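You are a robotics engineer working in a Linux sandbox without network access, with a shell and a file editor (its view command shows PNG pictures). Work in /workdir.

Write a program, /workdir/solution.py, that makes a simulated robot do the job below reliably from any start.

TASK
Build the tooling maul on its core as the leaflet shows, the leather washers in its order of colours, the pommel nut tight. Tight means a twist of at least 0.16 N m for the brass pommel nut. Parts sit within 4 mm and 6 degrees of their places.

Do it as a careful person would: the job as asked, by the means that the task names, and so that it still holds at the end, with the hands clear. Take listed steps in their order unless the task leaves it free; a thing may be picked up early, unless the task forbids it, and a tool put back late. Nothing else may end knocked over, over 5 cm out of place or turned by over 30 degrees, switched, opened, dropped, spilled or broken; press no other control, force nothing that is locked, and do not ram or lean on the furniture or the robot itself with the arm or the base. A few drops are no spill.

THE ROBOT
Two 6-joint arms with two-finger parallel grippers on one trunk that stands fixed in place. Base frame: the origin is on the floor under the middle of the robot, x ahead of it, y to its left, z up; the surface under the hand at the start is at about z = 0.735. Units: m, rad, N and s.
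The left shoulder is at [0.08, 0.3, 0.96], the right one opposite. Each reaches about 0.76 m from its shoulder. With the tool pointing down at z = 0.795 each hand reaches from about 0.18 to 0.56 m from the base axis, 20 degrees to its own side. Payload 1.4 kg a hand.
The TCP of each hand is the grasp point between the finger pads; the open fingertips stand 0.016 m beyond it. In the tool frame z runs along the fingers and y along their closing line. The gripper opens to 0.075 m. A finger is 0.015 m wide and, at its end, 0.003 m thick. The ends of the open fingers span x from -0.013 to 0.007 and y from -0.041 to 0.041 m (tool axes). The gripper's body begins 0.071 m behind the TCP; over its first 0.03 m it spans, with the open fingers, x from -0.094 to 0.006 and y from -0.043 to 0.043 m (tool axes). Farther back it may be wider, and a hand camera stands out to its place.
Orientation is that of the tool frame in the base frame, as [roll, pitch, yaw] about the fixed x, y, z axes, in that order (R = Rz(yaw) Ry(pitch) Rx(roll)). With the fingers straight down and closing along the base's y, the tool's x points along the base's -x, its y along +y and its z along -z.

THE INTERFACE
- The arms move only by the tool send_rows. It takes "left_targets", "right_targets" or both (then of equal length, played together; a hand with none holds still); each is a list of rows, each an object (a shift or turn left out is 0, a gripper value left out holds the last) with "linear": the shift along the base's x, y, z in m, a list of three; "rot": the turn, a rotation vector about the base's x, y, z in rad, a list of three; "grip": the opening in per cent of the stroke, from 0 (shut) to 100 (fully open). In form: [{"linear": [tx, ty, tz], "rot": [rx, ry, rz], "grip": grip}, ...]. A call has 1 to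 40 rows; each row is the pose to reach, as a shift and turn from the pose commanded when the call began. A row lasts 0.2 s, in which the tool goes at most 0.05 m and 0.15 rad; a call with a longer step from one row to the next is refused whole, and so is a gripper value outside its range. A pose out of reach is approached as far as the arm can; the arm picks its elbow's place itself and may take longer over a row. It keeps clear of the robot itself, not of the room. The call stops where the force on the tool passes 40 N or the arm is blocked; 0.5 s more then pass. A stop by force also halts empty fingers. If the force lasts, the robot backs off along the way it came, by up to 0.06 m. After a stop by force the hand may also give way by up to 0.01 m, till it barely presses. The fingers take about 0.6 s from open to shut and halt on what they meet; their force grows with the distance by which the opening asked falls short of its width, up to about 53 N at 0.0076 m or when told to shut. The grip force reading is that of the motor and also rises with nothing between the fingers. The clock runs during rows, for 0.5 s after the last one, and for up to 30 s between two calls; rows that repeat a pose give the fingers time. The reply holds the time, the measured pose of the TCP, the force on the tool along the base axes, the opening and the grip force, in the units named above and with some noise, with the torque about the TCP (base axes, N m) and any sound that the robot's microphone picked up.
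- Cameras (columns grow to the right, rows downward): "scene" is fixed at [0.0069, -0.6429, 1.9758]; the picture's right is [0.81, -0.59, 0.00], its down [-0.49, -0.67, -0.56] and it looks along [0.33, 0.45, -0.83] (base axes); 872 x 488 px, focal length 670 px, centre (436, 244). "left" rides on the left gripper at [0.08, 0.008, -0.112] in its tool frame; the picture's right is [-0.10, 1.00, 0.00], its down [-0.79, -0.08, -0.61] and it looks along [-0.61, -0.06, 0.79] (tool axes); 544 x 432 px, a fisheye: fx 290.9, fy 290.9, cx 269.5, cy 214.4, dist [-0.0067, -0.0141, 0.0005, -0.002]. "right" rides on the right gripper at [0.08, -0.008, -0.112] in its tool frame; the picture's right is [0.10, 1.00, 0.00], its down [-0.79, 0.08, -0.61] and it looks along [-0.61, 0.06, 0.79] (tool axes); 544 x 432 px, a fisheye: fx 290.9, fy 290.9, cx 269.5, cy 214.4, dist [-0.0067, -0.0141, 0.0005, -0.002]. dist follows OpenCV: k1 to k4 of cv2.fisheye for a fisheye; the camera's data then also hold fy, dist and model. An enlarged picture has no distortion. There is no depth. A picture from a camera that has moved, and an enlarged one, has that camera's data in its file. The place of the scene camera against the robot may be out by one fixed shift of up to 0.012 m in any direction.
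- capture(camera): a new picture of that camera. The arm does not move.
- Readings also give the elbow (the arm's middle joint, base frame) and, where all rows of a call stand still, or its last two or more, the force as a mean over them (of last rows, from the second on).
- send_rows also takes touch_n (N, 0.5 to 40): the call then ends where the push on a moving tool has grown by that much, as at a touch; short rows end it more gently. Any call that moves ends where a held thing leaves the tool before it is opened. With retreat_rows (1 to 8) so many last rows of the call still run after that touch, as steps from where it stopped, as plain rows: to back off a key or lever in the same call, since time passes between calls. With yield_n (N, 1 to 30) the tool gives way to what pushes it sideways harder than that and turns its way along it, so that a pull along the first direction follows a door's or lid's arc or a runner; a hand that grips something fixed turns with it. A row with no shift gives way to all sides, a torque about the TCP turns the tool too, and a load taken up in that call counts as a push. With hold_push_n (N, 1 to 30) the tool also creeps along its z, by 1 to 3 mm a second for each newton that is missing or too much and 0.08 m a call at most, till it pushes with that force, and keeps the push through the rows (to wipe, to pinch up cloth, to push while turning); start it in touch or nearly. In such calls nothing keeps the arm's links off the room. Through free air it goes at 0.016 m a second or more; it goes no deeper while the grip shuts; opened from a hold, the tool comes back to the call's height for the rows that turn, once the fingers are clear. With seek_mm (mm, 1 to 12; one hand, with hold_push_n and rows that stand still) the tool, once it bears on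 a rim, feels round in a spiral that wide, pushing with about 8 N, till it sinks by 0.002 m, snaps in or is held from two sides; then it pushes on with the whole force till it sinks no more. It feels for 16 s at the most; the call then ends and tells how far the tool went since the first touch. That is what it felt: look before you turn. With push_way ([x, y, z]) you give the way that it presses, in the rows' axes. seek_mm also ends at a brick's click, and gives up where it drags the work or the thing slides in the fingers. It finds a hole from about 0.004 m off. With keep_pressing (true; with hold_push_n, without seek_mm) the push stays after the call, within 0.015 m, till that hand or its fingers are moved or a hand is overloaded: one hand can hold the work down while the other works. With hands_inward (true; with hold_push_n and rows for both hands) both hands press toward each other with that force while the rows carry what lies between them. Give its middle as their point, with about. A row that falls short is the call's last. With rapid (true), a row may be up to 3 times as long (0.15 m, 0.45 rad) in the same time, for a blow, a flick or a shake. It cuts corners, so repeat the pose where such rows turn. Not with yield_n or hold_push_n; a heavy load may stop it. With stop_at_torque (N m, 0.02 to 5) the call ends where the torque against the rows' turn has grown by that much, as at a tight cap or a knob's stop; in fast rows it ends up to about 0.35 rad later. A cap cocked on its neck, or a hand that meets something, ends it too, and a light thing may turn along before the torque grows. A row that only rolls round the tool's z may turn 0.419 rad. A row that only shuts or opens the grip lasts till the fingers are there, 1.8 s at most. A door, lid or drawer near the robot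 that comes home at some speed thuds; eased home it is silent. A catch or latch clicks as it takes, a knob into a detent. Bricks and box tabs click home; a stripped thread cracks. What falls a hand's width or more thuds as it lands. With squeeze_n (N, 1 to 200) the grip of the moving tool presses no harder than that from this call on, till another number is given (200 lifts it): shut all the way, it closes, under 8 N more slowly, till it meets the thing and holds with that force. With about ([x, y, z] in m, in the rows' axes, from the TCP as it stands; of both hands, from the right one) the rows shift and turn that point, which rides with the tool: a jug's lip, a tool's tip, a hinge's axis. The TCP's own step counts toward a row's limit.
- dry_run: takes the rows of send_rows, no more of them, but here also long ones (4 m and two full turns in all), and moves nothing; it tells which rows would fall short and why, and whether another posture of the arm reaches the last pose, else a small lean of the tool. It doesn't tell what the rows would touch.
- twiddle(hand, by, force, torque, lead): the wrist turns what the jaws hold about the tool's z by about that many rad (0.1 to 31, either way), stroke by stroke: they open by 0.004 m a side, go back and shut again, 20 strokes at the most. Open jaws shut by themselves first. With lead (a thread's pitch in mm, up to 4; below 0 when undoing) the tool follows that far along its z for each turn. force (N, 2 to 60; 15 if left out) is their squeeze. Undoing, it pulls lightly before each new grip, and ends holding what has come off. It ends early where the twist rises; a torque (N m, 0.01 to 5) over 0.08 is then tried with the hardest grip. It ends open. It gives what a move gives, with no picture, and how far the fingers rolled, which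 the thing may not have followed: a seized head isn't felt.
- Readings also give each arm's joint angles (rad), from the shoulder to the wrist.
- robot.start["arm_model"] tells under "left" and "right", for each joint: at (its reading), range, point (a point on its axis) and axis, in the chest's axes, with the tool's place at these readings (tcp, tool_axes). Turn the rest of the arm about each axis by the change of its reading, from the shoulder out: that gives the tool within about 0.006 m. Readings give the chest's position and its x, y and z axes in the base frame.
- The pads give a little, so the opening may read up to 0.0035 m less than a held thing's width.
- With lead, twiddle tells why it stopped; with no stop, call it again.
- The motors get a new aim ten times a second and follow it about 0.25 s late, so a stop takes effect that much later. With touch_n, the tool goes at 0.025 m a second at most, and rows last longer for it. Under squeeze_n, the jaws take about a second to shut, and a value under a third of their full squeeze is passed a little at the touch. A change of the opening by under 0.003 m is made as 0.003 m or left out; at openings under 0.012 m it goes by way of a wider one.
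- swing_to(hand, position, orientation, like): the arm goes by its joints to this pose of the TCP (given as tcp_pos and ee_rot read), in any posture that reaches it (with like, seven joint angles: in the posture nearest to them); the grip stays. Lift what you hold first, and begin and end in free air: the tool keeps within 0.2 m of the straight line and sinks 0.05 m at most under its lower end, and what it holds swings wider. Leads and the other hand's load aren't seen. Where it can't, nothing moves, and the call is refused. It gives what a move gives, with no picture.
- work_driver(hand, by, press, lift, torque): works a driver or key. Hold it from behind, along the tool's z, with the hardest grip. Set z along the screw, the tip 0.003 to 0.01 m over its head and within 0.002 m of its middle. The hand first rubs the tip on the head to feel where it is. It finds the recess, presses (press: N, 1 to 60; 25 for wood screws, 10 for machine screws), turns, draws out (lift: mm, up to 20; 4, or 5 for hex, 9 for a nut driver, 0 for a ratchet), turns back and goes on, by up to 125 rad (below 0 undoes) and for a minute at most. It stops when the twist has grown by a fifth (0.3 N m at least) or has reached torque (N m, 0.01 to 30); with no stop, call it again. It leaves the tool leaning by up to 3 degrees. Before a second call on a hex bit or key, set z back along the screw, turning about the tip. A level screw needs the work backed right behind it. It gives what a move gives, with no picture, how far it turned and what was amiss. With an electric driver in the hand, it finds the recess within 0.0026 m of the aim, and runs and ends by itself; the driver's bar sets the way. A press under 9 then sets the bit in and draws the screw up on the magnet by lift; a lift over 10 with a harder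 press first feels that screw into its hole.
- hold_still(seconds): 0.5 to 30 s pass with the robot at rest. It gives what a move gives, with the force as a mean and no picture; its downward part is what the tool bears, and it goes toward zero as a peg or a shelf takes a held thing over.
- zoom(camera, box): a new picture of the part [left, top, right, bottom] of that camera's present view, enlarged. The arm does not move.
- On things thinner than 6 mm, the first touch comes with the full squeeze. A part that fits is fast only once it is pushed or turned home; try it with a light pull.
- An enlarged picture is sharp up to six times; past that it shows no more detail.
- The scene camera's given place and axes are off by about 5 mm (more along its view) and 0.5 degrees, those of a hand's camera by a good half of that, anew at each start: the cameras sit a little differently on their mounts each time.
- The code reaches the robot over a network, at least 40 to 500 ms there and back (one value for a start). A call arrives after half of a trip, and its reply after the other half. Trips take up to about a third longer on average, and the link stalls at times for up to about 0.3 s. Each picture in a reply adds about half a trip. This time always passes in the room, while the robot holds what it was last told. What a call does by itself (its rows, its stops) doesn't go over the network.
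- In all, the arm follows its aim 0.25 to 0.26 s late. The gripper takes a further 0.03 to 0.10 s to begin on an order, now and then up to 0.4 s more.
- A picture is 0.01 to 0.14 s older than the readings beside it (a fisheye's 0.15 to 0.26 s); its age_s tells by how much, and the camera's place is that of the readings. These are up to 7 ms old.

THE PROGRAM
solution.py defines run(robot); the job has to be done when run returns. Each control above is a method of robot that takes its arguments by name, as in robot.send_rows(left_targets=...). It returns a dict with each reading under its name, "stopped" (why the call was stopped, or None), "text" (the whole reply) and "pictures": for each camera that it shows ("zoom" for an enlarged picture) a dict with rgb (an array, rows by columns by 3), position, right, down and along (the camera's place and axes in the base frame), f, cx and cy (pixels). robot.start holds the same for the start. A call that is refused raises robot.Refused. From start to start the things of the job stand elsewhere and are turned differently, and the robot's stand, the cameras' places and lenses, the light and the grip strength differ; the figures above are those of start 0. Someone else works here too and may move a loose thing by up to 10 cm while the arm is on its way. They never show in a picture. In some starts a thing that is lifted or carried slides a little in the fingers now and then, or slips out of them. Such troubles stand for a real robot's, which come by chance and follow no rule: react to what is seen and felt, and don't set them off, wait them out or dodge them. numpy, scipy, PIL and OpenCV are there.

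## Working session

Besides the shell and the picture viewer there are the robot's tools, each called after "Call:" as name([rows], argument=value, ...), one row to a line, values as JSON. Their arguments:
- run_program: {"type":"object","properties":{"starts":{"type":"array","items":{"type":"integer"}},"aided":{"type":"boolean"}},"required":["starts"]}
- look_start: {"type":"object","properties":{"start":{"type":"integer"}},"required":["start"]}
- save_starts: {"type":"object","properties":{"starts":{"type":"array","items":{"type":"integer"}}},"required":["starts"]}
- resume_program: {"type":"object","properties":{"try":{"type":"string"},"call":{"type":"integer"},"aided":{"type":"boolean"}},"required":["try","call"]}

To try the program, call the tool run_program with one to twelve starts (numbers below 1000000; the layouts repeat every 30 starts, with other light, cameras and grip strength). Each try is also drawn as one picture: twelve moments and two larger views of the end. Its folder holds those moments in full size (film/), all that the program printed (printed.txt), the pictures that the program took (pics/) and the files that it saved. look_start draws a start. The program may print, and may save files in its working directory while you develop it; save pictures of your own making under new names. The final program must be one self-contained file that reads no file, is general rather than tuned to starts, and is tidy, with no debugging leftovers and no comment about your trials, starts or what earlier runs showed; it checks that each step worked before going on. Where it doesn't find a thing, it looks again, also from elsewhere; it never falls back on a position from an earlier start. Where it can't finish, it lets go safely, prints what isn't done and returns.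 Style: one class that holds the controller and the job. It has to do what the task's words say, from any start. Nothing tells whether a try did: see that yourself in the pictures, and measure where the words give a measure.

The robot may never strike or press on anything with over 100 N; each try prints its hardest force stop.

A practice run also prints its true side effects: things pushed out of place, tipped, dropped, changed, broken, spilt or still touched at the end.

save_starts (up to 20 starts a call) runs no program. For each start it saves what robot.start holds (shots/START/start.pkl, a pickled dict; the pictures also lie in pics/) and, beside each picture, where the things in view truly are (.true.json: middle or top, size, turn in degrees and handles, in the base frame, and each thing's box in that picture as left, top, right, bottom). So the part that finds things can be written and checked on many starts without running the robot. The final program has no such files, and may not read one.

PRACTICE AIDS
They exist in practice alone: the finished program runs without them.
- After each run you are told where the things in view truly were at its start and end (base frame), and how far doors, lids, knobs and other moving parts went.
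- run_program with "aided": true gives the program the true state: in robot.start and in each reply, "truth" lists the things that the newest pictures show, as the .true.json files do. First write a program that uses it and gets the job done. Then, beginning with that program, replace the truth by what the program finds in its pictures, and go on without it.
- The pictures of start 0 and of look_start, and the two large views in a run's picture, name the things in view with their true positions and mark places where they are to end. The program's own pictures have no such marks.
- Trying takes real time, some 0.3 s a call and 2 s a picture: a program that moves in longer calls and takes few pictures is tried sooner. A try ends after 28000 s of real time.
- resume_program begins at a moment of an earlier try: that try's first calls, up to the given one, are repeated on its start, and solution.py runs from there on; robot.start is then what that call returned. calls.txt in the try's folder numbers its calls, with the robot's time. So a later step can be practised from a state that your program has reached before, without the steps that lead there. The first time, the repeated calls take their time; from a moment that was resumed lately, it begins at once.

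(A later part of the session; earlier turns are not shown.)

```bash
cd /workdir; ./build.sh t_all; cat dev/tail_common.py dev/t_all.py; cat tmp/sum.sh; cat src/c_vision.py
```

```text
# ======== DEV ========
import pickle, time, traceback, builtins
np.set_printoptions(precision=4,suppress=True,linewidth=220)
_LOG=open('log.txt','w'); RECS=[]
def LOG(*a):
    builtins.print(*[round(float(x),4) if isinstance(x,(float,np.floating)) else x for x in a],file=_LOG,flush=True)
def draw(v,items,size=272):
    im=np.clip(v.img,0,255).astype(np.uint8)[:,:,::-1].copy(); k=size/max(im.shape[:2])
    im=cv2.resize(im,None,fx=k,fy=k,interpolation=cv2.INTER_AREA)
    for P,col in items:
        for u in project(v,np.reshape(P,(-1,3))): cv2.circle(im,tuple(int(a) for a in np.clip(u*k-.5,-1e4,1e4)*16),10,col,-1,cv2.LINE_AA,4)
    return im
def label(im,*lines):
    for i,t in enumerate(lines):
        cv2.putText(im,t,(2,12+13*i),0,.42,(0,0,0),3); cv2.putText(im,t,(2,12+13*i),0,.42,(255,255,255),1)
    return im
def grid(ims,cols,path):
    if not ims: return
    H=max(i.shape[0] for i in ims);W=max(i.shape[1] for i in ims)
    ims=[np.pad(i,((0,H-i.shape[0]),(0,W-i.shape[1]),(0,0))) for i in ims]
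    ims+=[ims[0]*0]*(-len(ims)%cols)
    cv2.imwrite(path,np.vstack([np.hstack(ims[i:i+cols]) for i in range(0,len(ims),cols)]))
class Dev(MaulBuilder):
    VERB=True
    def log(s,*a): LOG(*a)
    def pic(s,im):
        if not hasattr(s,'ims'): s.ims=[]
        s.ims.append(im); return len(s.ims)-1
    def flush(s,name,cols=12):
        ims=getattr(s,'ims',[]); n=cols*max(1,1300//getattr(s,'SZ',160))
        for k in range(0,len(ims),n): grid(ims[k:k+n],cols,f'{name}{k//n}.jpg')
        s.ims=[]
    def debug_fit(s,view,kind,name,f,colour,holed):
        ok=f.score>.42 and holed and unlike(colour,name)<.27; n=-1
        if f.score>.33: n=s.pic(label(draw(view,[(outline(SHAPES[kind],f.centre,f.axis,view.pos,40)[0],(0,255,0) if ok else (0,0,255))],getattr(s,'SZ',160)),f'{len(getattr(s,"ims",[]))} {name} {f.score:.2f} {"H"*int(holed)}'))
        if n>=0: LOG('fit',n,name,'OK' if ok else '--',f.centre.round(4),f'{f.score:.2f} z{(f.centre[2]-SHAPES[kind].foot-s.mat_z)*1e3:.1f} t{np.degrees(angle(f.axis,UP)):.1f}',colour.round(2),holed)
    def debug_again(s,view,part,f):
        if not view: return LOG('again: no view')
        n=s.pic(label(draw(view,[(in_sight(view,*outline(part.form,f.centre,f.axis,view.pos,60))[0],(0,255,0))],getattr(s,'SZ',160))[::-1,::-1].copy(),f'{len(getattr(s,"ims",[]))} {part.name} {f.score:.2f}'))
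        LOG('again',n,part.name,f.centre.round(4),'d',((f.centre-part.centre)*1e3).round(1),np.degrees(angle(f.axis,part.axis)).round(1),'tilt',np.degrees(angle(f.axis,UP)).round(1),round(f.score,2))
    def debug_survey(s):
        LOG('calib',*[np.r_[np.degrees(a.offsets[:6]),a.offsets[6:]*1e3].round(1) for a in s.arms],s.mat_z,len(s.parts),s.stand and s.stand.centre,s.mat and (s.mat.frame[:2,3],s.mat.half),'cpu',round(time.process_time(),1))
    def note(s,r):
        s.last=r
        if r is not s.robot.start: s.calls=getattr(s,'calls',0)+1
        return super().note(r)
    def debug_core(s,view,P,shift,score):
        n=s.pic(label(draw(view,[(P[::3],(255,0,255))],getattr(s,'SZ',160))[::-1,::-1].copy(),f'{len(getattr(s,"ims",[]))} core {score:.2f}'))
        LOG('core',n,np.round(shift*1e3,2),round(score,2))
    def debug_built(s):
        LOG('BUILT',len(s.built),'call',s.calls,'cpu',round(time.process_time()))
        s.save(f'state{len(s.built)}{"t"*s.tight}.pkl')
    def debug_send(s,arm,stopped):
        if 1:
            RECS.append(dict(call=s.calls,arm=arm.name,q=arm.q,cmd=arm.command,read=arm.read,F=arm.force,M=s.last[arm.name+'_wrist_torque'],load=arm.load and arm.load.kind,stopped=stopped))
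            d=difference(arm.read,arm.command)
            if s.VERB or stopped: LOG('  send',s.calls,arm.name[0],s.pose(arm)[:3,3].round(4),'err',(d[0]*1e3).round(1),np.degrees(d[1]).round(1),'F',arm.force,'M',s.last[arm.name+'_wrist_torque'],'w',arm.opening,'t',s.last['time_s'],stopped or '')
        if 'sound' in s.last or 'heard' in s.last['text'] or 'microphone' in s.last['text']: LOG('SOUND',s.last['text'][-300:])
    def save(s,name='state.pkl'):
        d={k:v for k,v in s.__dict__.items() if k not in('robot','ims','last','wide_views')}; d['arms']=s.arms
        pickle.dump(d,open(name,'wb'))
    @classmethod
    def load(c,robot,path):
        s=c.__new__(c); s.__dict__.update(pickle.load(open(path,'rb'))); s.robot=robot; s.note(robot.start); s.setbacks=0; s.tight=False; s.core_lost=False; s.expected=19
        for a in s.arms: a.limits[2,0]=STRAIGHTEST; a.shut=False; a.lead=getattr(a,'lead',np.zeros((2,3))); a.core_shift=getattr(a,'core_shift',np.zeros(3))
        for p in s.parts+s.built+[a.load for a in s.arms if a.load]: p.form=SHAPES[p.kind]
        return s
def guarded(b,f):
    try: f()
    except Exception: LOG(traceback.format_exc()); print('FAILED',len(b.built),traceback.format_exc().strip().split('\n')[-1][-150:])
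    b.flush('ids',1920//getattr(b,'SZ',160)); b.save('end.pkl'); pickle.dump(RECS,open('recs.pkl','wb'))
def run(robot):
    b=Dev(robot)
    def job():
        b.find_cameras(); b.survey(); b.flush('survey'); b.save('state0.pkl'); LOG('SAVED at call',b.calls); b.SZ=192
        for p in b.parts: LOG('part',p.name,p.centre,round(np.degrees(angle(p.axis,UP))),p.score)
        b.build(); b.withdraw()
        LOG('DONE',b.calls)
    guarded(b,job)
#!/bin/bash
# usage: sum.sh runprefix
for d in /workdir/runs/$1_start*; do echo -n "== $(basename $d): "; grep -E "^(TROUBLE|BUILT|NEW|PUT DOWN|SOUND|DONE|NOTE)" $d/log.txt | cut -c1-120 | awk '{ if ($1=="BUILT") {b=$2"@"$4} else if ($1=="DONE") printf "DONE@%s", $2; else printf "\n  [after %s] %s ", b,$0 } END {print " last " b}'; done

def camera_frame(picture):
    return frame(turn(rotvec(np.c_[picture["right"], picture["down"], picture["along"]])), picture["position"])


def view_of(picture, pose):
    """A picture with its lens, taken from this pose."""
    return Rec(img=cv2.GaussianBlur(picture["rgb"].astype(np.float32), (0, 0), 0.7), pos=pose[:3, 3].copy(),
               R=pose[:3, :3], f=picture["f"], c=np.array([picture["cx"], picture["cy"]]),
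               dist=picture["dist"] if picture.get("model") == "fisheye" else None, hands=[])


def project(view, X):
    q = (X - view.pos) @ view.R
    if view.dist is None:
        return view.c + view.f * q[..., :2] / np.maximum(q[..., 2:], 1e-3)
    r = length(q[..., :2])[..., None] + 1e-12
    t = np.minimum(np.arctan2(r, q[..., 2:]), 1.5)
    return view.c + view.f * t * np.polyval([*view.dist[::-1], 1], t * t) * q[..., :2] / r


def inside(view, uv, border=2):
    return ((uv > border) & (uv < np.array(view.img.shape[1::-1]) - border)).all(-1)


def sample(view, uv):
    grid = (uv.reshape(len(uv), -1, 2) - 0.5).astype(np.float32)
    values = cv2.remap(view.img, grid, None, cv2.INTER_LINEAR, borderMode=cv2.BORDER_REPLICATE)
    return values.reshape(*uv.shape[:-1], 3)


def chroma(rgb):
    return -np.diff(np.log(rgb + 1.0), axis=-1)


def unlike(colour, name):
    return length(colour - np.outer(np.linspace(0.45, 1, 12), COLOURS[name])).min()


def ring_colour(view, centre, axis, radius):
    return np.median(sample(view, project(view, circle(centre, axis, radius, 32))), axis=0)


def at_height(eye, point, z):
    """Where the line of sight through a point meets the level z."""
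    return eye + (point - eye) * (z - eye[2]) / (point[2] - eye[2])


def outline(form, centre, axis, eye, n):
    """n points on a turned part's silhouette and visible rims, and the edges' directions there."""
    height = (eye - centre) @ axis
    out = eye - centre - height * axis
    rho = length(out) + 1e-9
    ex = out / rho
    ey = np.cross(axis, ex)
    prof = form.profile
    step = np.diff(prof, axis=0)
    facing = np.arccos(np.clip((prof[:-1, 0] + step[:, 0] * (height - prof[:-1, 1]) / step[:, 1]) / rho, -1, 1))
    facing = np.r_[np.pi * (height < prof[0, 1]), facing, np.pi * (height > prof[-1, 1])]
    keys = np.c_[np.repeat(prof, 2, axis=0), np.repeat(facing, 2)[1:-1]]
    pieces = [(a, b) for a, b in zip(keys, keys[1:]) if a[2] != b[2] or 0 < a[2] < np.pi]
    pieces += [([*prof[i], 0], [*prof[i], facing[i:i + 2].min()]) for i in form.creases if facing[i:i + 2].min() > 0]
    if height - form.top > 0.1 * rho:
        for r, z in form.rings:
            chamfer = max(form.top - z, 0)
            hidden = np.arccos(min((height - form.top) / rho, 1))
            pieces += [([r + chamfer, z + chamfer, 0], [r + chamfer, z + chamfer, hidden]), ([r, z, hidden], [r, z, np.pi])]
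    first, last = np.array(pieces).transpose(1, 0, 2)
    span = last - first
    ends = np.cumsum(length(span * np.c_[np.ones((len(span), 2)), first[:, 0]]))
    where = np.interp((np.arange(n // 2) + 0.5) / (n // 2) * ends[-1], np.r_[0, ends], np.arange(len(ends) + 1))
    i = where.astype(int)
    r, z, t = np.tile(first[i] + span[i] * (where - i)[:, None], (2, 1)).T[:, :, None]
    dr, dz, dt = np.tile(span[i], (2, 1)).T[:, :, None]
    side = np.repeat([1, -1], n // 2)[:, None]
    radial = np.cos(t) * ex + side * np.sin(t) * ey
    around = side * np.cos(t) * ey - np.sin(t) * ex
    return centre + z * axis + r * radial, unit(dz * axis + dr * radial + r * dt * around)


def in_sight(view, points, tangents):
    """Those points of an outline, with their directions, that no finger hides."""
    seen = np.ones(len(points), bool)
    for tool, opening in view.hands:
        eye, ends = apply(inverse(tool), view.pos), apply(inverse(tool), points)
        for y in (-opening / 2 + 0.0004, opening / 2 - 0.0004):
            share = (y - eye[1]) / (ends[:, 1] - eye[1] + 1e-12)
            for x, _, z in (ends.T, (eye + share[:, None] * (ends - eye)).T):
                seen &= ~((0 < share) & (share < 1) & (x < 0.008) & (z < 0.018) & (x > 1.2 * z - 0.026))
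    return (points[seen], tangents[seen]) if seen.sum() > 8 else (points, tangents)


def finger_outline(opening):
    """Points on the outer edges of both fingers in the tool frame, and the edges' directions there."""
    pieces = list(zip(FINGER_EDGE, FINGER_EDGE[1:], (8, 2, 20, 12)))
    points = np.vstack([np.linspace(a, b, n + 2)[1:-1] for a, b, n in pieces]) + [0, opening / 2, 0]
    tangents = np.vstack([np.tile(unit(b - a), (n, 1)) for a, b, n in pieces])
    return np.vstack([points, points * [1, -1, 1]]), np.vstack([tangents, tangents * [1, -1, 1]])


def edge_field(rgb):
    """Per pixel, the cosine and sine of twice the direction across an edge, fading where there is none."""
    tone = cv2.GaussianBlur(np.sqrt(rgb + 8), (0, 0), 0.7)
    gx, gy = (cv2.Sobel(tone, -1, *d, scale=0.25) for d in ((1, 0), (0, 1)))
    field = np.dstack([(gx * gx - gy * gy).sum(2), 2 * (gx * gy).sum(2)])
    return field / ((gx * gx + gy * gy).sum(2, keepdims=True) + 1.0)


def ring_peaks(view, z, radii, count, cell=0.0015):
    """The places on the level z, round the camera, where circles of these radii show best."""
    steps = np.arange(-0.36, 0.36, cell)
    plane = np.dstack([*np.meshgrid(steps + view.pos[0] + 0.15, steps + view.pos[1]), np.full((len(steps),) * 2, z)])
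    uv = project(view, plane)
    field = edge_field(sample(view, uv)) * inside(view, uv)[..., None]
    n = int(max(radii) * 1.3 / cell) + 2
    ky, kx = np.mgrid[-n:n + 1, -n:n + 1] * cell
    ring = sum(np.exp(-0.5 * ((np.hypot(kx, ky) - r) / (0.0008 + 0.05 * r)) ** 2) for r in radii)
    twice = 2 * np.arctan2(ky, kx)
    answer = sum(cv2.filter2D(field[..., i], -1, ring * wave(twice)) for i, wave in enumerate((np.cos, np.sin)))
    i, j = np.nonzero((answer == cv2.dilate(answer, np.ones((n, n)))) & (answer > 0.15 * ring.sum()))
    best = np.argsort(-answer[i, j])[:count]
    return plane[i[best], j[best]]


def slide(view, outlines, doubt, cell=0.0008):
    """How well each outline lies on edges when slid across the picture by up to doubt, and its best shift."""
    metres = (outlines[0][0].mean(0) - view.pos) @ view.R[:, 2] / view.f
    scale, reach = metres / cell, int(doubt / cell)
    field = edge_field(cv2.resize(view.img, None, fx=scale, fy=scale, interpolation=cv2.INTER_AREA))
    field = np.pad(cv2.GaussianBlur(field, (0, 0), 0.7), ((2 * reach + 1,) * 2,) * 2 + ((0, 0),))
    windows = np.lib.stride_tricks.sliding_window_view(field, (2 * reach + 1,) * 2, axis=(0, 1))
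    answers = []
    for points, tangents in outlines:
        uv = project(view, points)
        along = project(view, points + 1e-5 * tangents) - uv
        twice = 2 * np.arctan2(along[:, 0], -along[:, 1])
        col, row = np.clip((uv * scale).astype(int) + reach + 1, 0, np.array(windows.shape[1::-1]) - 1).T
        answers.append(np.einsum("nkij,kn->ij", windows[row, col], [np.cos(twice), np.sin(twice)]))
    answers = np.reshape(answers, (len(outlines), -1))
    row, col = np.divmod(answers.argmax(1), 2 * reach + 1)
    return answers.max(1), np.c_[col - reach, row - reach] @ view.R[:, :2].T * cell


def find_edges(view, points, tangents, moves, doubt):
    """Across each point, the three strongest edges within doubt: their offsets (in doubts) and strengths,
    and how far each of the moves takes the point that way."""
    uv = project(view, points)
    normal = unit(project(view, points + 1e-5 * tangents) - uv + 1e-12)[:, ::-1] * [1, -1]
    reach = max(int(doubt * view.f / length(points.mean(0) - view.pos)), 3)
    k = np.arange(-reach - 2.0, reach + 3)
    along = np.c_[[-1, 0, 1]] * (normal[:, ::-1] * [-1, 1])[:, None, None]
    tone = np.sqrt(sample(view, uv[:, None, None] + k[:, None, None] * normal[:, None, None] + along).mean(2) + 8)
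    slope = length(tone[:, 2:] - tone[:, :-2])
    mid = slope[:, 1:-1]
    peaks = np.where((mid >= slope[:, 2:]) & (mid > slope[:, :-2]), mid, 0)
    row, i = np.arange(len(uv))[:, None], np.argsort(-peaks, axis=1)[:, :3]
    a, b, c = slope[row, i], slope[row, i + 1], slope[row, i + 2]
    offset = k[i + 2] + np.clip(0.5 * (a - c) / np.minimum(a - 2 * b + c, -1e-6), -0.5, 0.5)
    J = np.array([((project(view, points + 1e-6 * m) - uv) * normal).sum(1) * 1e6 for m in moves]).T
    return offset / reach, np.minimum(peaks[row, i], 1) * inside(view, uv)[:, None], J / reach


def snap(edges, slack):
    """The mix of moves that best lays the points on their edges, and the share of points that fit."""
    offset, strength, J = map(np.vstack, zip(*edges))
    x, row = np.zeros(len(slack)), np.arange(len(J))
    for _ in range(6):
        weight = strength / (1 + (4 * (offset - (J @ x)[:, None])) ** 2) ** 2
        best = weight.argmax(1)
        weight = weight[row, best]
        A = J.T @ (weight[:, None] * J) + np.diag((0.5 / np.array(slack)) ** 2)
        x = np.linalg.solve(A, J.T @ (weight * offset[row, best]))
    return x, weight.mean()


def narrowing(doubt):
    return np.geomspace(doubt, 0.0004, 7)


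def fit_part(view, form, centre, axis, doubt):
    """Refines the pose of a turned part, known to about doubt, by its edges."""
    for reach in narrowing(doubt):
        across = seat(centre, axis, 0.0)[:3, :2].T
        points, tangents = in_sight(view, *outline(form, centre, axis, view.pos, 140))
        moves = [*np.eye(3), *(np.cross(w, points - centre) for w in across)]
        x, score = snap([find_edges(view, points, tangents, moves, reach)], [0.01] * 3 + [0.15] * 2)
        centre, axis = centre + x[:3], turn(x[3:] @ across) @ axis
    return Rec(centre=centre, axis=axis, score=score)


def find_part(view, form, guesses, doubt, pull=0):
    """The pose of a turned part, from guesses (centre, axis) of which one is right to about doubt.

    The first guess is the likeliest: it is always tried, and a fit loses pull in score for each metre off it."""
    def fit(centre, axis, reach):
        found = fit_part(view, form, centre, axis, reach)
        found.score -= pull * (length(found.centre - guesses[0][0]) + 0.015 * angle(found.axis, guesses[0][1]))
        return found

    def best_of(*fits):
        return max(fits, key=lambda found: found.score)

    scores, shifts = slide(view, [in_sight(view, *outline(form, *guess, view.pos, 64)) for guess in guesses], doubt)
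    tried = dict.fromkeys([0, *np.argsort(-scores)[:2]])
    best = best_of(fit(*guesses[0], 0.002),
                   *(fit(guesses[i][0] + shifts[i], guesses[i][1], reach) for i in tried for reach in (0.001, 0.003)))
    if 0.28 < best.score < 0.62:
        sight = unit(best.centre - view.pos)
        best = best_of(best, *(fit(best.centre + farther * sight, unit(best.axis + lean * sight), 0.0012)
                               for farther in (-0.004, 0.004) for lean in (-0.04, 0.04)))
    return best_of(best, fit(best.centre, best.axis, 0.002))


def shows_hole(view, form, fit):
    radius, height = form.rings[-1]
    points = circle(fit.centre + height * fit.axis, fit.axis, radius, 32)
    offset, strength, _ = find_edges(view, points, unit(np.cross(fit.axis, points - fit.centre)), [UP], 0.0008)
    return (strength * (np.abs(offset) < 0.6)).max(1).mean() > 0.4
```

```bash
cd /workdir; cat src/d_arms.py
```

```text
class Trouble(Exception):
    """A step did not work."""


class MaulBuilder:
    """The controller of both arms and the job."""

    def __init__(self, robot):
        self.robot = robot
        self.arms = [self.make_arm("left", 1), self.make_arm("right", -1)]
        self.note(robot.start)
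        for arm in self.arms:
            arm.command = arm.read
            arm.mount = inverse(arm.read) @ camera_frame(robot.start["pictures"][arm.name])
        self.sightings = []
        self.wide_views = []
        self.parts = []
        self.stand = None
        self.mat = None
        self.mat_z = MAT_Z
        self.built = []
        self.expected = len(LEAFLET)
        self.tight = False
        self.core_lost = False
        self.setbacks = 0

    # ---- arms

    def make_arm(self, name, side):
        start = self.robot.start
        model, chest = start["arm_model"][name], np.array(start["chest position"])
        at, limits, points, axes = (np.array(model[key])[JOINTS] for key in ("at", "range", "point", "axis"))
        limits[2, 0] = STRAIGHTEST
        return Rec(name=name, side=side, at=at, limits=limits, points=points + chest, axes=unit(axes),
                   tool=frame(turn(rotvec(np.transpose(model["tool_axes"]))), model["tcp"] + chest),
                   lens=view_of(start["pictures"][name], frame()), camera_shift=np.zeros(3), offsets=np.zeros(9),
                   lead=np.zeros((2, 3)), core_shift=np.zeros(3), load=None, shut=False)

    def note(self, reply):
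        """Takes over the readings of a reply."""
        for arm in self.arms:
            if f"{arm.name}_tcp_pos" in reply:
                axes = Rotation.from_euler("xyz", reply[f"{arm.name}_ee_rot"]).as_matrix()
                arm.read = frame(axes, reply[f"{arm.name}_tcp_pos"])
                arm.q = np.array(reply[f"{arm.name}_joint angles"])[JOINTS]
                arm.opening = reply[f"{arm.name}_grip_width"]
                arm.force = np.array(reply[f"{arm.name}_contact_force"])
        return reply

    def pose(self, arm):
        """Where the tool truly is."""
        return correction(arm, arm.q, arm.offsets) @ arm.read

    def other(self, arm):
        return self.arms[arm is self.arms[0]]

    def main_arm(self):
        """The arm that is nearer to the core."""
        return min(self.arms, key=lambda arm: length(self.core(0) - arm.points[0]))

    def send(self, arm, poses, opening=None, step=0.035, rest=1, **options):
        """Takes the arm through these true poses. Tells why it was stopped, if it was."""
        aims = [moved(pose, *arm.lead) for pose in poses]
        stops = [arm.command, *(chain(arm, posture(arm, np.array(aims))[0])[0] if aims else [arm.command])]
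        rows = np.vstack([between(A, B, step) for A, B in zip(stops, stops[1:])] + [stops[-1:]] * rest)
        grip = {} if opening is None else {"grip": float(min(opening / STROKE, 1) * 100)}
        arm.shut = arm.shut if opening is None else opening == 0
        for first in range(0, len(rows), 40):
            batch = rows[first:first + 40]
            targets = [{"linear": shift.tolist(), "rot": spin.tolist(), **grip}
                       for shift, spin in zip(*difference(batch, arm.command))]
            reply = self.note(self.robot.send_rows(**{f"{arm.name}_targets": targets}, **options))
            stopped = reply["stopped"] or reply.get(f"{arm.name} hand out of reach, approached as far as the arm can")
            arm.command = arm.read if stopped else batch[-1]
            self.debug_send(arm, stopped)
            if stopped:
                return stopped
        return None

    def grip(self, arm, opening, **options):
        self.send(arm, [], opening, rest=0, **options)

    def move(self, arm, poses, **options):
        stopped = self.send(arm, poses, **options)
        if stopped:
            raise Trouble(f"the {arm.name} arm was stopped: {stopped}")

    def come_to_rest(self, arm):
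        """Waits till the tool stands still, as a picture shows the arm as it was a moment before."""
        for _ in range(5):
            before = arm.read
            self.note(self.robot.hold_still(seconds=0.5))
            if length(difference(arm.read, before)[0]) < 0.0007:
                return

    def settle(self, arm, goal, tolerance):
        """Brings the tool to a pose close by, aiming past it where friction or a load holds the arm back.

        It always comes slowly from above, so that the friction stays the same when it goes on down."""
        for _ in range(5):
            self.move(arm, shifted(goal, np.outer([7, 7, 5.5, 4, 3, 2, 1, 0], UP) * 1e-3), step=0.012)
            miss = np.array(difference(goal, self.pose(arm)))
            if length(arm.lead[0] + miss[0]) > (0.018 if arm.load else 0.009):
                raise Trouble(f"something is in the way of the {arm.name} hand")
            off = length(miss * [[1, 1, 0.3], [1, 1, 0.5]]) > [tolerance, 0.012]
            if not off.any():
                return
            arm.lead = arm.lead + 0.9 * miss * off[:, None]

    # ---- keeping clear

    def stack_top(self):
        return self.mat_z + FLANGE_TOP + sum(part.form.foot + part.form.top for part in self.built if part.kind != "nut")

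    def posts(self, but):
        """The things on the mat as upright cylinders: x, y, radius, top."""
        posts = []
        for part in self.parts:
            if part is not but:
                sine = np.sin(angle(part.axis, UP))
                posts.append([*part.centre[:2], part.form.radius + part.form.top * sine + 0.001,
                              part.centre[2] + part.form.top + part.form.radius * sine + 0.001])
        if self.stand:
            stand = self.stand.centre[:2]
            posts += [[*stand, 0.053, self.mat_z + FLANGE_TOP], [*stand, 0.009, self.mat_z + CORE_TOP + 0.002]]
            posts += [[*stand, part.form.radius + 0.001, part.centre[2] + part.form.top] for part in self.built]
        return np.reshape(posts, (-1, 4))

    def nearest(self, points, but):
        """How far each point is from the things on the mat."""
        posts = self.posts(but)
        return distance_outside(length(points[..., None, :2] - posts[:, :2]) - posts[:, 2],
                                points[..., 2:] - posts[:, 3]).min(-1, initial=1)

    def gap(self, part, spots):
        """How far a part would be from the next thing, or from the mat's edge, at each of these places."""
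        edge = (self.mat.half - np.abs(apply(inverse(self.mat.frame), spots)[..., :2])).min(-1)
        return np.minimum(self.nearest(spots * [1, 1, 0], part), edge) - part.form.radius

    def room(self, arm, q, opening, but=None, floor=0.0):
        """For rows of joint readings, the room that the arm has there: below 0 where it would touch or go under the floor."""
        points, radii = arm_balls(arm, q, opening, but)
        other = self.other(arm)
        its_points, its_radii = arm_balls(other, other.q[None], other.opening, but)
        z = points[..., 2]
        gaps = [self.nearest(points, but), (length(points[:, :, None] - its_points) - its_radii - 0.025).min(-1),
                distance_outside(points[..., 0] - 0.172, z - 0.857)]
        ground = z - self.mat_z
        if self.mat:
            ahead, aside, _ = np.moveaxis(apply(inverse(self.mat.frame), points), -1, 0)
            beyond, beside = ahead - self.mat.half[0], np.abs(aside) - self.mat.half[1]
            rail, leaflet, rest = (distance_outside(before, z - self.mat_z - height)
                                   for before, height in ((-beyond, 0.027), (0.042 - beyond, 0.3), (0.03 - beside, 0.035)))
            gaps += [rail, leaflet, rest]
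            ground = np.minimum(distance_outside(np.abs(ahead) - self.mat.half[0], beside, ground), z - TABLE_Z)
        gaps.append(ground - floor if floor else np.where((radii < 0.008) & (ground > radii - 0.001), 1, ground))
        return (np.min(gaps, axis=0) - radii).min(1)

    def room_at(self, arm, poses, opening, but=None):
        """The room that the arm has at each of these poses: below 0 also where it cannot reach."""
        q, reachable = posture(arm, poses)
        return np.where(reachable, self.room(arm, q, opening, but), -1)

    def station(self, arm, heading, radius, z, tilt):
        """A pose that faces away from the arm's own base."""
        facing = seat([*arm.points[0, :2], z], UP, heading)
        return facing @ frame(pointing(tilt), [radius, 0, 0])

    def route(self, arm, goal, opening):
        """True poses that take the arm to the goal with room to spare, or None."""
        ends = np.array([self.pose(arm), goal])
        over = [shifted(T, UP * max(0.87 - T[2, 3], 0.02)) for T in ends]
        back = [self.station(arm, bearing(arm, p), 0.3, max(p[2], 0.9), 0.5) for p in ends[:, :3, 3]]
        stops, reachable = posture(arm, np.array([goal, *over, *back]))
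        stops = np.vstack([arm.q, stops[reachable]])
        tight = np.minimum(self.room(arm, stops[:2], opening, floor=0.03), 0.02)
        if not reachable[0] or tight[1] < 0:
            return None

        def roomy(q):
            need = np.minimum(tight - 0.3 * np.abs(tight) + 0.02 * length(q[:, None] - stops[:2]), 0.012).min(1)
            return self.room(arm, q, opening, floor=0.03) >= need

        chance = np.random.default_rng(self.setbacks)
        for _ in range(4):
            way = shortest_way(stops, lambda a, b: roomy(joint_line(a, b)).all())
            if way is not None:
                return tool_poses(arm, np.vstack([joint_line(a, b)[:0:-4][::-1] for a, b in zip(way, way[1:])]))
            more = np.tile(stops[:2], (30, 1)) + chance.normal(size=(60, 6)) * chance.uniform(0.05, 0.3, (60, 1))
            more = more[(np.abs(more - arm.limits.mean(1)) < np.ptp(arm.limits, axis=1) / 2 - 0.1).all(1)]
            stops = np.vstack([stops, more[roomy(more)]])
        return None

    def travel(self, arm, goal):
        """Takes the arm to a pose through free air, slowly where it ends stretched."""
        path = self.route(arm, goal, arm.opening)
        if path is None:
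            raise Trouble(f"found no free way for the {arm.name} arm")
        slow = np.argmin(np.r_[stretch(arm, path[::-1]) > 0, False])
        if 0 < slow < len(path):
            self.move(arm, path[:-slow])
        self.move(arm, path[-slow:], step=0.005 if slow else 0.035, rest=2)
        self.come_to_rest(arm)

    def park_both(self):
        """Draws both arms in, each as far to its own side as there is room."""
        for arm in sorted(self.arms, key=lambda arm: arm.side * self.pose(arm)[1, 3]):
            goals = np.array([self.station(arm, yaw * arm.side, 0.28, 0.93, 0.4) for yaw in (0.2, 0, -0.2, -0.4)])
            goal = goals[np.minimum(self.room_at(arm, goals, STROKE), 0.015).argmax()]
            if length(difference(goal, self.pose(arm))[0]) > 0.02:
                self.travel(arm, goal)
```

```bash
cd /workdir; cat src/e_find.py
```

```text
    # ---- pictures

    def placed(self, arm, picture, q):
        """The view of a hand's picture from where the camera truly was."""
        tool = correction(arm, q, arm.offsets) @ camera_frame(picture) @ inverse(arm.mount)
        view = view_of(picture, tool @ shifted(arm.mount, arm.camera_shift))
        view.tool = tool
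        return view

    def zoom(self, arm, point, radius):
        """An enlarged view of the ball round a point, or None if the hand's camera does not face it."""
        seen = apply(inverse(self.pose(arm) @ shifted(arm.mount, arm.camera_shift)), point)
        middle, half = project(arm.lens, seen), arm.lens.f * radius / length(seen)
        if not inside(arm.lens, middle, 0.5 * half):
            return None
        size = arm.lens.img.shape[1::-1]
        box = np.clip([middle - half, middle + half], 0, size).astype(int).ravel().tolist()
        reply = self.note(self.robot.zoom(camera=arm.name, box=box))
        view = self.placed(arm, reply["pictures"]["zoom"], arm.q)
        view.hands = [(self.pose(hand), hand.opening) for hand in self.arms]
        return view

    def find_cameras(self):
        """Measures where each hand's camera sits, from its view of the fingers at two openings."""
        shots = {arm.name: [] for arm in self.arms}
        for opening in (0.06, 0.015):
            for arm in self.arms:
                self.send(arm, [], opening, rest=4)
                view = self.zoom(arm, self.pose(arm)[:3, 3], 0.05)
                view.pos, view.R = arm.mount[:3, 3], arm.mount[:3, :3]
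                shots[arm.name].append((view, *finger_outline(arm.opening)))
        for arm in self.arms:
            view, *edge = shots[arm.name][-1]
            shift = slide(view, [edge], 0.012)[1][0]
            for reach in narrowing(0.005):
                edges = [find_edges(view, points + shift, tangents, np.eye(3), reach)
                         for view, points, tangents in shots[arm.name]]
                step, score = snap(edges, [0.01] * 3)
                shift = shift + step
            arm.camera_shift = -shift
            self.log("camera", arm.name, -shift * 1e3, score)

    def recognise(self, view, kind, guesses, doubt):
        """The part of this kind that the view shows near one of the guesses (centre, axis), or None."""
        form = SHAPES[kind]
        fit = find_part(view, form, guesses, doubt)
        level = form.profile[form.profile[:, 0] >= 0.012, 1].max()
        colour = chroma(ring_colour(view, fit.centre + level * fit.axis, fit.axis, 0.012))
        name = min(LEATHERS, key=lambda leather: unlike(colour, leather)) if kind == "washer" else kind
        faces = angle(fit.axis, view.pos - fit.centre - form.top * fit.axis) < 1.25
        holed = kind in ("nut", "stand") or not faces or shows_hole(view, form, fit)
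        self.debug_fit(view, kind, name, fit, colour, holed)
        glints = kind == "guard" and fit.score > 0.6
        if fit.score < 0.42 or not holed or unlike(colour, name) > 0.27 + 0.4 * glints:
            return None
        return Rec(kind=kind, name=name, form=form, centre=fit.centre, axis=fit.axis, score=fit.score)

    def identify(self, arm, spot, kinds, doubt=0.012):
        """The first of these kinds of part that lies at about this spot, or None."""
        view = self.zoom(arm, spot, max(SHAPES[kind].reach for kind in kinds) + doubt)
        for kind in kinds if view else ():
            centre = at_height(view.pos, spot, self.mat_z + SHAPES[kind].foot)
            guesses = [(centre, axis) for axis in leanings(0.53 * (kind != "stand")) if angle(axis, view.pos - centre) < 1.3]
            part = guesses and self.recognise(view, kind, guesses, doubt)
            if part and length(part.centre - centre) < 0.04:
                return part
        return None

    def scan(self, arm, wanted=lambda spot: True):
        """Takes a wide picture and looks closely at each wanted spot that may be a part. Gives the picture and the parts."""
        picture = self.note(self.robot.capture(camera=arm.name))["pictures"][arm.name]
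        view, found = self.placed(arm, picture, arm.q), []
        for kinds, height, radii, count in CLUES:
            for spot in ring_peaks(view, self.mat_z + height, radii, count):
                spot[2] = self.mat_z + SHAPES[kinds[0]].foot if height > 0.02 else spot[2]
                if wanted(spot) and all(length(spot - part.centre) > 0.025 for part in found):
                    found += filter(None, [self.identify(arm, spot, kinds)])
        return picture, found

    def remember(self, part):
        part.centre[2] = max(part.centre[2], self.mat_z + part.form.foot)
        self.parts.append(part)

    def forget(self, part):
        self.parts = [other for other in self.parts if other is not part]

    def look_for_more(self, arm, near, within):
        """Adds the parts round a place that are not yet known."""
        def unknown(spot):
            known = [part.centre for part in [*self.parts, self.stand]]
            return length((spot - near)[:2]) < within and length((spot - known)[:, :2]).min() > 0.02

        for part in self.scan(arm, unknown)[1]:
            if part.kind != "stand" and unknown(part.centre) and abs(part.centre[2] - part.form.foot - self.mat_z) < 0.014:
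                self.log("NEW", part.name, part.centre)
                self.remember(part)

    # ---- survey

    def sighted(self, offsets):
        """The centres and axes of all sightings, given both arms' joint offsets."""
        frames = np.array([s.read for s in self.sightings])
        for arm, own in zip(self.arms, offsets):
            mine = [i for i, s in enumerate(self.sightings) if s.arm is arm]
            if mine:
                frames[mine] = correction(arm, np.array([self.sightings[i].q for i in mine]), own) @ frames[mine]
        return frames[:, :3, 3], frames[:, :3, 2]

    def calibrate(self):
        """Finds the joint offsets with which the sighted parts lie flat on the mat, each in one place."""
        feet = np.array([SHAPES[s.kind].foot for s in self.sightings])
        kinds = np.array([s.kind for s in self.sightings])
        x = np.r_[self.arms[0].offsets, self.arms[1].offsets, self.mat_z - MAT_Z]
        doubt = np.r_[[0.005, 0.008, 0.008, 0.05, 0.02, 0.08, 0.003, 0.003, 0.003] * 2, 0.001]

        def misfit(x, same):
            centres, axes = self.sighted(x[:18].reshape(2, 9))
            apart = centres - same @ centres / same.sum(1, keepdims=True)
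            return np.r_[apart[:, :2].ravel() / 0.002, (centres[:, 2] - feet - MAT_Z - x[18]) / 0.002,
                         axes[:, :2].ravel() / 0.02, x / doubt / 2]

        for near, loss in ((1e-6, "soft_l1"), (0.025, "cauchy"), (0.02, "cauchy")):
            centres = self.sighted(x[:18].reshape(2, 9))[0]
            same = (length(centres[:, None] - centres) < near) & (kinds[:, None] == kinds)
            x = least_squares(misfit, x, loss=loss, x_scale=doubt, args=(same,), max_nfev=15).x
        self.arms[0].offsets, self.arms[1].offsets, self.mat_z = x[:9], x[9:18], MAT_Z + x[18]

    def list_parts(self):
        """Merges the sightings into the stand and the loose parts."""
        centres, axes = self.sighted([arm.offsets for arm in self.arms])
        groups = []
        for i in np.argsort([-s.score for s in self.sightings]):
            if abs(centres[i, 2] - SHAPES[self.sightings[i].kind].foot - self.mat_z + 0.002) < 0.008:
                near = [group for group in groups if length(centres[group[0]] - centres[i]) < 0.02]
                near[0].append(i) if near else groups.append([i])
        self.parts = []
        for group in groups:
            best = self.sightings[group[0]]
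            alike = [i for i in group if self.sightings[i].kind == best.kind]
            part = Rec(kind=best.kind, name=best.name, form=SHAPES[best.kind], score=best.score,
                       centre=np.median(centres[alike], axis=0), axis=unit(np.median(axes[alike], axis=0)))
            if part.kind == "stand":
                self.stand = part
            else:
                self.remember(part)

    def find_mat(self):
        """The mat's rectangle, x along its short side, from where the wide pictures show the colour round the stand."""
        cell, steps = 0.003, np.arange(-170, 171)
        plane = np.dstack([*np.meshgrid(steps * cell, steps * cell), 0 * np.add.outer(steps, steps)])
        near = length(plane) < 0.12
        plane += [*self.stand.centre[:2], self.mat_z]
        votes = np.zeros(plane.shape[:2])
        for arm, q, picture in self.wide_views:
            view = self.placed(arm, picture, q)
            uv = project(view, plane)
            rgb = sample(view, uv)
            lit = inside(view, uv) & (rgb.mean(2) > 80) & (length(plane - view.pos) < 2.2 * (view.pos[2] - self.mat_z))
            if (lit & near).sum() > 0.4 * near.sum():
                alike = lit & (length(chroma(rgb) - np.median(chroma(rgb)[lit & near], axis=0)) < 0.06)
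                labels = cv2.connectedComponents(cv2.morphologyEx(np.uint8(alike), cv2.MORPH_OPEN, np.ones((3, 3))))[1]
                votes += np.isin(labels, labels[near]) & (labels > 0)
        points = plane[votes > 0][:, :2]
        if len(points) < 5000:
            return
        _, sides, degrees = cv2.minAreaRect(np.float32(points))
        facing = seat(np.zeros(3), UP, np.radians((degrees + 90 * np.argmin(sides) + 90) % 180 - 90))
        low, high = np.percentile(points @ facing[:2, :2], [0.3, 99.7], axis=0)
        high[0] = min(high[0], low[0] + MAT_DEPTH)
        self.mat = Rec(frame=facing @ frame(p=[*(low + high) / 2, self.mat_z]), half=(high - low) / 2 + 0.002)

    def visit(self, arm, x, y, z, yaw, tilt):
        """Takes the arm to a lookout. Tells whether there was a free way."""
        path = self.route(arm, seat([x, arm.side * y, z], UP, arm.side * yaw) @ frame(pointing(tilt)), arm.opening)
        if path is not None:
            self.send(arm, path, rest=2)
            self.come_to_rest(arm)
        return path is not None

    def survey(self):
        """Looks over the mat from all lookouts, for the joint offsets and the places of all things."""
        for place in LOOKOUTS:
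            for arm in self.arms:
                if self.visit(arm, *place):
                    picture, found = self.scan(arm)
                    self.wide_views.append((arm, arm.q, picture))
                    undo = inverse(correction(arm, arm.q, arm.offsets))
                    self.sightings += [Rec(kind=part.kind, name=part.name, score=part.score, arm=arm, q=arm.q,
                                           read=undo @ seat(part.centre, part.axis, 0.0)) for part in found]
            if self.sightings:
                self.calibrate()
                self.list_parts()
            if self.stand:
                self.find_mat()
            self.debug_survey()
        if not self.mat:
            raise Trouble("did not find the stand on its mat")
        for arm in self.arms:
            arm.core_shift = SAG * (self.outward(arm) + UP)

    def search(self, name):
        """Looks over the mat while parts are missing. Gives those of this name; others are sought only once."""
        def known():
            return [part for part in self.parts if part.name == name]

        for place, arm in product(LOOKOUTS, self.arms):
            if known() and len(self.parts + self.built) >= self.expected:
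                break
            if self.visit(arm, *place):
                self.look_for_more(arm, self.stand.centre, 0.6)
        self.expected = min(len(self.parts + self.built), len(LEAFLET))
        if not known():
            raise Trouble(f"did not find the {name}")
        return known()


    def find_stand(self):
        """Looks for the stand from one lookout after another, in case it has been moved."""
        for place, arm in product(LOOKOUTS, self.arms):
            found = self.scan(arm, lambda spot: length(spot - self.stand.centre) < 0.13)[1] if self.visit(arm, *place) else []
            for shift in [(part.centre - self.stand.centre) * [1, 1, 0] for part in found if part.kind == "stand"]:
                self.log("NOTE stand", shift)
                for thing in [self.stand, *self.built] if length(shift) > 0.005 else []:
                    thing.centre = thing.centre + shift
                self.core_lost = False
                return
```

```bash
cd /workdir; cat src/f_pick.py
```

```text
    # ---- picking up

    def core(self, height):
        """The point of the core's axis at this height over its tip."""
        return np.r_[self.stand.centre[:2], self.mat_z + CORE_TOP + height]

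    def over_core(self, arm, form, holds):
        """The tool's poses that hold a part clear over the core's tip, with the arm facing it."""
        return seat(self.core(form.reach + 0.012), UP, bearing(arm, self.core(0))) @ holds

    def clearance(self, arm, poses, opening, part):
        """The least room on the way down to a part at each of these poses."""
        room = self.room_at(arm, poses, opening, part)
        for height, back in ((0.02, 0), (HOVER, 0), (HOVER, GRIPS[part.kind].back)):
            fine = room > 0
            if fine.any():
                room[fine] = np.minimum(room[fine], self.room_at(arm, backed(above(poses[fine], height), back), opening, part))
        return room

    def plans(self, part, arm, holds, opening):
        """The ways in which an arm can come down to a part with one of these holds.

        Their cost favours room, a free view, a bent elbow and facing the part; after setbacks, another yaw."""
        turns = np.radians(np.arange(-90, 91, 10))
        yaws = bearing(arm, part.centre) + turns
        poses = (seat(part.centre, part.axis, yaws)[:, None] @ holds).reshape(-1, 4, 4)
        room = self.clearance(arm, poses, opening, part)
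        fine = np.flatnonzero(room > 0)
        if not len(fine):
            return []
        y, h = np.divmod(fine, len(holds))
        sight = np.linspace((poses[fine] @ arm.mount)[:, :3, 3], part.centre + part.form.top * UP, 16)
        straight = stretch(arm, poses[fine])
        cost = (150 * np.maximum(0.006 - self.nearest(sight, part).min(0), 0) + 0.003 / (room[fine] + 0.001)
                + 2 * straight + 20 * np.maximum(straight - STRAIN, 0) + length((part.centre - arm.points[0])[:2])
                + (turns[y] - 0.6 * np.sin(2 * (self.setbacks // 2))) ** 2
                + 2 * np.abs(angle(holds[h, :3, 2], -UP) - GRIPS[part.kind].tilt) + np.abs(holds[h, 2, 1]))
        return [Rec(part=part, arm=arm, opening=opening, yaw=yaws[y[i]], hold=holds[h[i]], index=h[i], cost=cost[i],
                    strained=straight[i] > STRAIN, way=None) for i in range(len(fine))]

    def plan_grasps(self, part):
        """The ways to take a part; those with which it cannot go straight on the core cost much more."""
        grip, grasps = GRIPS[part.kind], []
        holds = planned_hold(part.form, grip, np.radians(np.arange(0, 71, 5)))
        for arm in self.arms:
            awkward = stretch(arm, self.over_core(arm, part.form, holds)) > 0
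            for plan in self.plans(part, arm, holds, grip.opening):
                plan.cost += 10 * awkward[plan.index]
                grasps.append(plan)
        return grasps

    def grasp_room(self, arm, part, spots):
        """The room that an arm has for taking a part from each of these places, if it is about to face them."""
        grip = GRIPS[part.kind]
        poses = seat(spots, UP, bearing(arm, spots) + np.c_[[-0.5, 0, 0.5]]) @ planned_hold(part.form, grip, grip.tilt)
        poses = poses.reshape(-1, 4, 4)
        room = np.where(stretch(arm, poses) < STRAIN, self.clearance(arm, poses, grip.opening, part), -1)
        return room.reshape(3, -1).max(0)

    def plan_drags(self, part):
        """The ways to slide a part with the shut fingertips to a place from which it can be taken."""
        ends = np.vstack([circle([*part.centre[:2], self.mat_z + part.form.foot], UP, far, 12) for far in (0.03, 0.05, 0.08)])
        clear = self.gap(part, np.linspace(part.centre, ends, 8)).min(0) > min(self.gap(part, part.centre), 0.004) - 0.001
        ways = (ends - part.centre)[clear & (np.max([self.grasp_room(arm, part, ends) for arm in self.arms], axis=0) > 0.006)]
        drags = []
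        for arm in self.arms if len(ways) else ():
            for plan in sorted(self.plans(part, arm, finger_holds(part), 0), key=lambda plan: plan.cost)[:40]:
                start = grasp_pose(plan)
                fine = np.all([self.clearance(arm, shifted(start, share * ways), 0, part) > 0 for share in (0.5, 1)], axis=0)
                fine &= plan.strained | (stretch(arm, shifted(start, ways)) <= STRAIN)
                if part.kind not in FLAT:
                    fine &= angle(ways, (part.centre - apply(start, FINGERTIP)) * [1, 1, 0]) < 0.3
                if fine.any():
                    plan.way = ways[fine.argmax()]
                    plan.cost += 10 * length(plan.way)
                    drags.append(plan)
        return drags

    def best_plan(self, plans, strained):
        """One of the cheapest plans to which there is a free way, or None."""
        plans = sorted((plan for plan in plans if plan.strained == strained), key=lambda plan: plan.cost)[:24:3]
        return next((plan for plan in plans if self.route(plan.arm, hover_pose(plan), plan.opening) is not None), None)

    def choose(self, parts, waiting):
        """The best way to take one of these parts, else to slide it; with a straining arm only if need be."""
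        grasps = [plan for part in parts for plan in self.plan_grasps(part) if plan.arm is not waiting]
        plan = self.best_plan(grasps, False)
        if not plan:
            drags = [plan for part in parts for plan in self.plan_drags(part)]
            plan = self.best_plan(drags, False) or self.best_plan(grasps, True) or self.best_plan(drags, True)
        if not plan:
            raise Trouble(f"cannot get at the {parts[0].name}")
        return plan

    def look_again(self, arm, part, doubt, others=(), view=None, pull=0):
        """Corrects a part's pose by a close look, trying other guesses (centre, axis) too. Tells whether it was there."""
        view = view or self.zoom(arm, part.centre, part.form.reach + doubt)
        seen = view and find_part(view, part.form, [(part.centre, part.axis), *others], doubt, pull)
        self.debug_again(view, part, seen)
        if not seen or seen.score < 0.3:
            return False
        part.centre, part.axis, part.score = seen.centre, seen.axis, seen.score
        return True

    def carried(self, arm):
        """Sets the held part's pose from that of the tool."""
        part = arm.load
        where = self.pose(arm) @ inverse(part.hold)
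        part.centre, part.axis = where[:3, 3], where[:3, 2]
        return part

    def holds(self, arm, part):
        return -0.006 < arm.opening - 2 * part.form.radius < 0.003

    def check_hold(self, arm, view=None):
        """Measures how the part sits in the fingers."""
        part = self.carried(arm)
        if not self.holds(arm, part):
            raise Trouble(f"the {part.name} slipped out of the fingers")
        if self.look_again(arm, part, 0.008, swung(part, self.pose(arm)), view, pull=20):
            part.hold = hold_of(part, self.pose(arm))

    def lower(self, arm, goal):
        """Takes the tool slowly down the last of its way. Tells whether it met something, and then eases off."""
        met = self.send(arm, [goal], step=0.003, touch_n=18)
        if met:
            self.move(arm, [above(self.pose(arm), 0.001)])
        return met

    def reach_for(self, plan):
        """Brings the hand close over a part, looking at it on the way. The plan then has the part as this arm makes it out."""
        arm, part = plan.arm, plan.part
        self.log("PICK", part.name, part.centre, arm.name, np.degrees([plan.yaw - bearing(arm, part.centre), angle(plan.hold[:3, 2], -UP), plan.hold[2, 1]]), plan.cost, plan.strained, "" if plan.way is None else plan.way)
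        self.grip(arm, plan.opening)
        self.travel(arm, hover_pose(plan))
        view = self.zoom(arm, part.centre, part.form.reach + 0.016)
        seen = view and self.recognise(view, part.kind, [(part.centre, part.axis)], 0.016)
        if not seen or seen.name != part.name:
            self.forget(part)
            raise Trouble(f"the {part.name} is no longer where it was")
        part.axis = seen.axis
        if length((seen.centre - part.centre)[:2]) > 0.012:
            part.centre[:2] = seen.centre[:2]
        self.look_for_more(arm, part.centre, 0.08)
        if self.clearance(arm, grasp_pose(plan)[None], arm.opening, part)[0] < -0.003:
            raise Trouble(f"there is no room to reach the {part.name} as planned")
        plan.part = seen
        if GRIPS[part.kind].back:
            self.move(arm, [above(grasp_pose(plan), HOVER)])
        self.settle(arm, above(grasp_pose(plan), 0.012), 0.001)
        if not self.look_again(arm, seen, 0.005):
            raise Trouble(f"lost sight of the {part.name}")

    def drag(self, plan):
        arm, part = plan.arm, plan.part
        self.reach_for(plan)
        seen, end = plan.part, shifted(grasp_pose(plan), plan.way + 0.007 * unit(plan.way))
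        self.lower(arm, grasp_pose(plan))
        sink = 0.003 * UP * (part.kind in FLAT)
        self.move(arm, shifted(np.array([grasp_pose(plan), end]), -sink), step=0.005)
        self.forget(part)
        self.move(arm, [above(end, HOVER)], step=0.01)
        seen.centre, seen.axis = seen.centre + plan.way, UP
        if self.look_again(arm, seen, 0.016):
            self.remember(seen)

    def pick(self, plan):
        arm, listed = plan.arm, plan.part
        self.reach_for(plan)
        part, aim, idle = plan.part, grasp_pose(plan), arm.force[2]
        for _ in range(3):
            met = self.lower(arm, aim) or arm.force[2] > idle + 8
            self.look_again(arm, part, 0.004)
            miss = difference(grasp_pose(plan), self.pose(arm))[0]
            self.log("miss", miss * 1e3, met)
            if met or length(miss * [0.7, 0.7, 1]) < 0.0028:
                break
            aim = shifted(aim, 0.8 * miss)
        if length(miss) > 0.007:
            raise Trouble(f"the fingers did not get down to the {part.name}")
        part.hold = hold_of(part, self.pose(arm))
        self.grip(arm, 0, squeeze_n=GRIPS[part.kind].squeeze)
        if not self.holds(arm, part):
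            raise Trouble(f"the fingers missed the {part.name}")
        self.forget(listed)
        arm.load = part
        self.settle(arm, above(self.pose(arm), 0.04), 0.003)
        self.check_hold(arm)
        self.log("hold error", (difference(part.hold, plan.hold)[0] * 1e3), np.degrees(difference(part.hold, plan.hold)[1]))

    def let_go(self, arm):
        """Opens the fingers a little, where the tool is."""
        part, arm.load, arm.lead = self.carried(arm), None, np.zeros((2, 3))
        self.send(arm, [self.pose(arm)], GRIPS[part.kind].opening, rest=3)
        return part

    def put_down(self, arm):
        """Lays the held part on a roomy place of the mat, if possible where the main arm can take it."""
        part = self.carried(arm)
        spots = apply(self.mat.frame, np.mgrid[-0.2:0.21:0.02, -0.4:0.41:0.02, 0:1].reshape(3, -1).T) + UP * part.form.foot
        spots = spots[self.gap(part, spots) > 0.012]
        cost = (0.05 * length(spots - part.centre) - np.minimum(self.gap(part, spots), 0.03)
                - np.minimum(self.grasp_room(self.main_arm(), part, spots), 0.015))
        for lean in (0, 0.15, 0.3, 0.5):
            hold = frame(turn([0, lean, 0]), UP * part.form.radius * lean) @ part.hold
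            poses = seat(spots, UP, bearing(arm, spots)) @ hold
            fine = (self.clearance(arm, poses, GRIPS[part.kind].opening, part) > 0.002) & (stretch(arm, poses) < STRAIN)
            if fine.any():
                break
        else:
            raise Trouble(f"found no place to put the {part.name} down")
        goal = poses[fine][cost[fine].argmin()]
        self.log("PUT DOWN", goal[:3, 3], lean)
        self.travel(arm, above(goal, HOVER))
        self.settle(arm, above(goal, 0.012), 0.002)
        self.lower(arm, above(goal, 0.002))
        self.remember(self.let_go(arm))
        part.centre[2], part.axis = self.mat_z + part.form.foot, UP
        self.move(arm, [above(self.pose(arm), HOVER)], step=0.015)

    def fetch(self, name):
        """Takes a part of this name, held so that it can go on the core. Gives the arm that has it.

        After several setbacks the main arm waits till the part has been brought to another place."""
        for attempt in range(5):
            parts = self.search(name)
            self.park_both()
            plan = self.choose(parts, self.main_arm() if attempt == 0 and self.setbacks % 4 == 3 else None)
            if plan.way is not None:
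                self.drag(plan)
                continue
            self.pick(plan)
            if stretch(plan.arm, self.over_core(plan.arm, plan.part.form, plan.part.hold[None]))[0] < 0.15:
                return plan.arm
            self.put_down(plan.arm)
        raise Trouble(f"got no good hold on the {name}")
```

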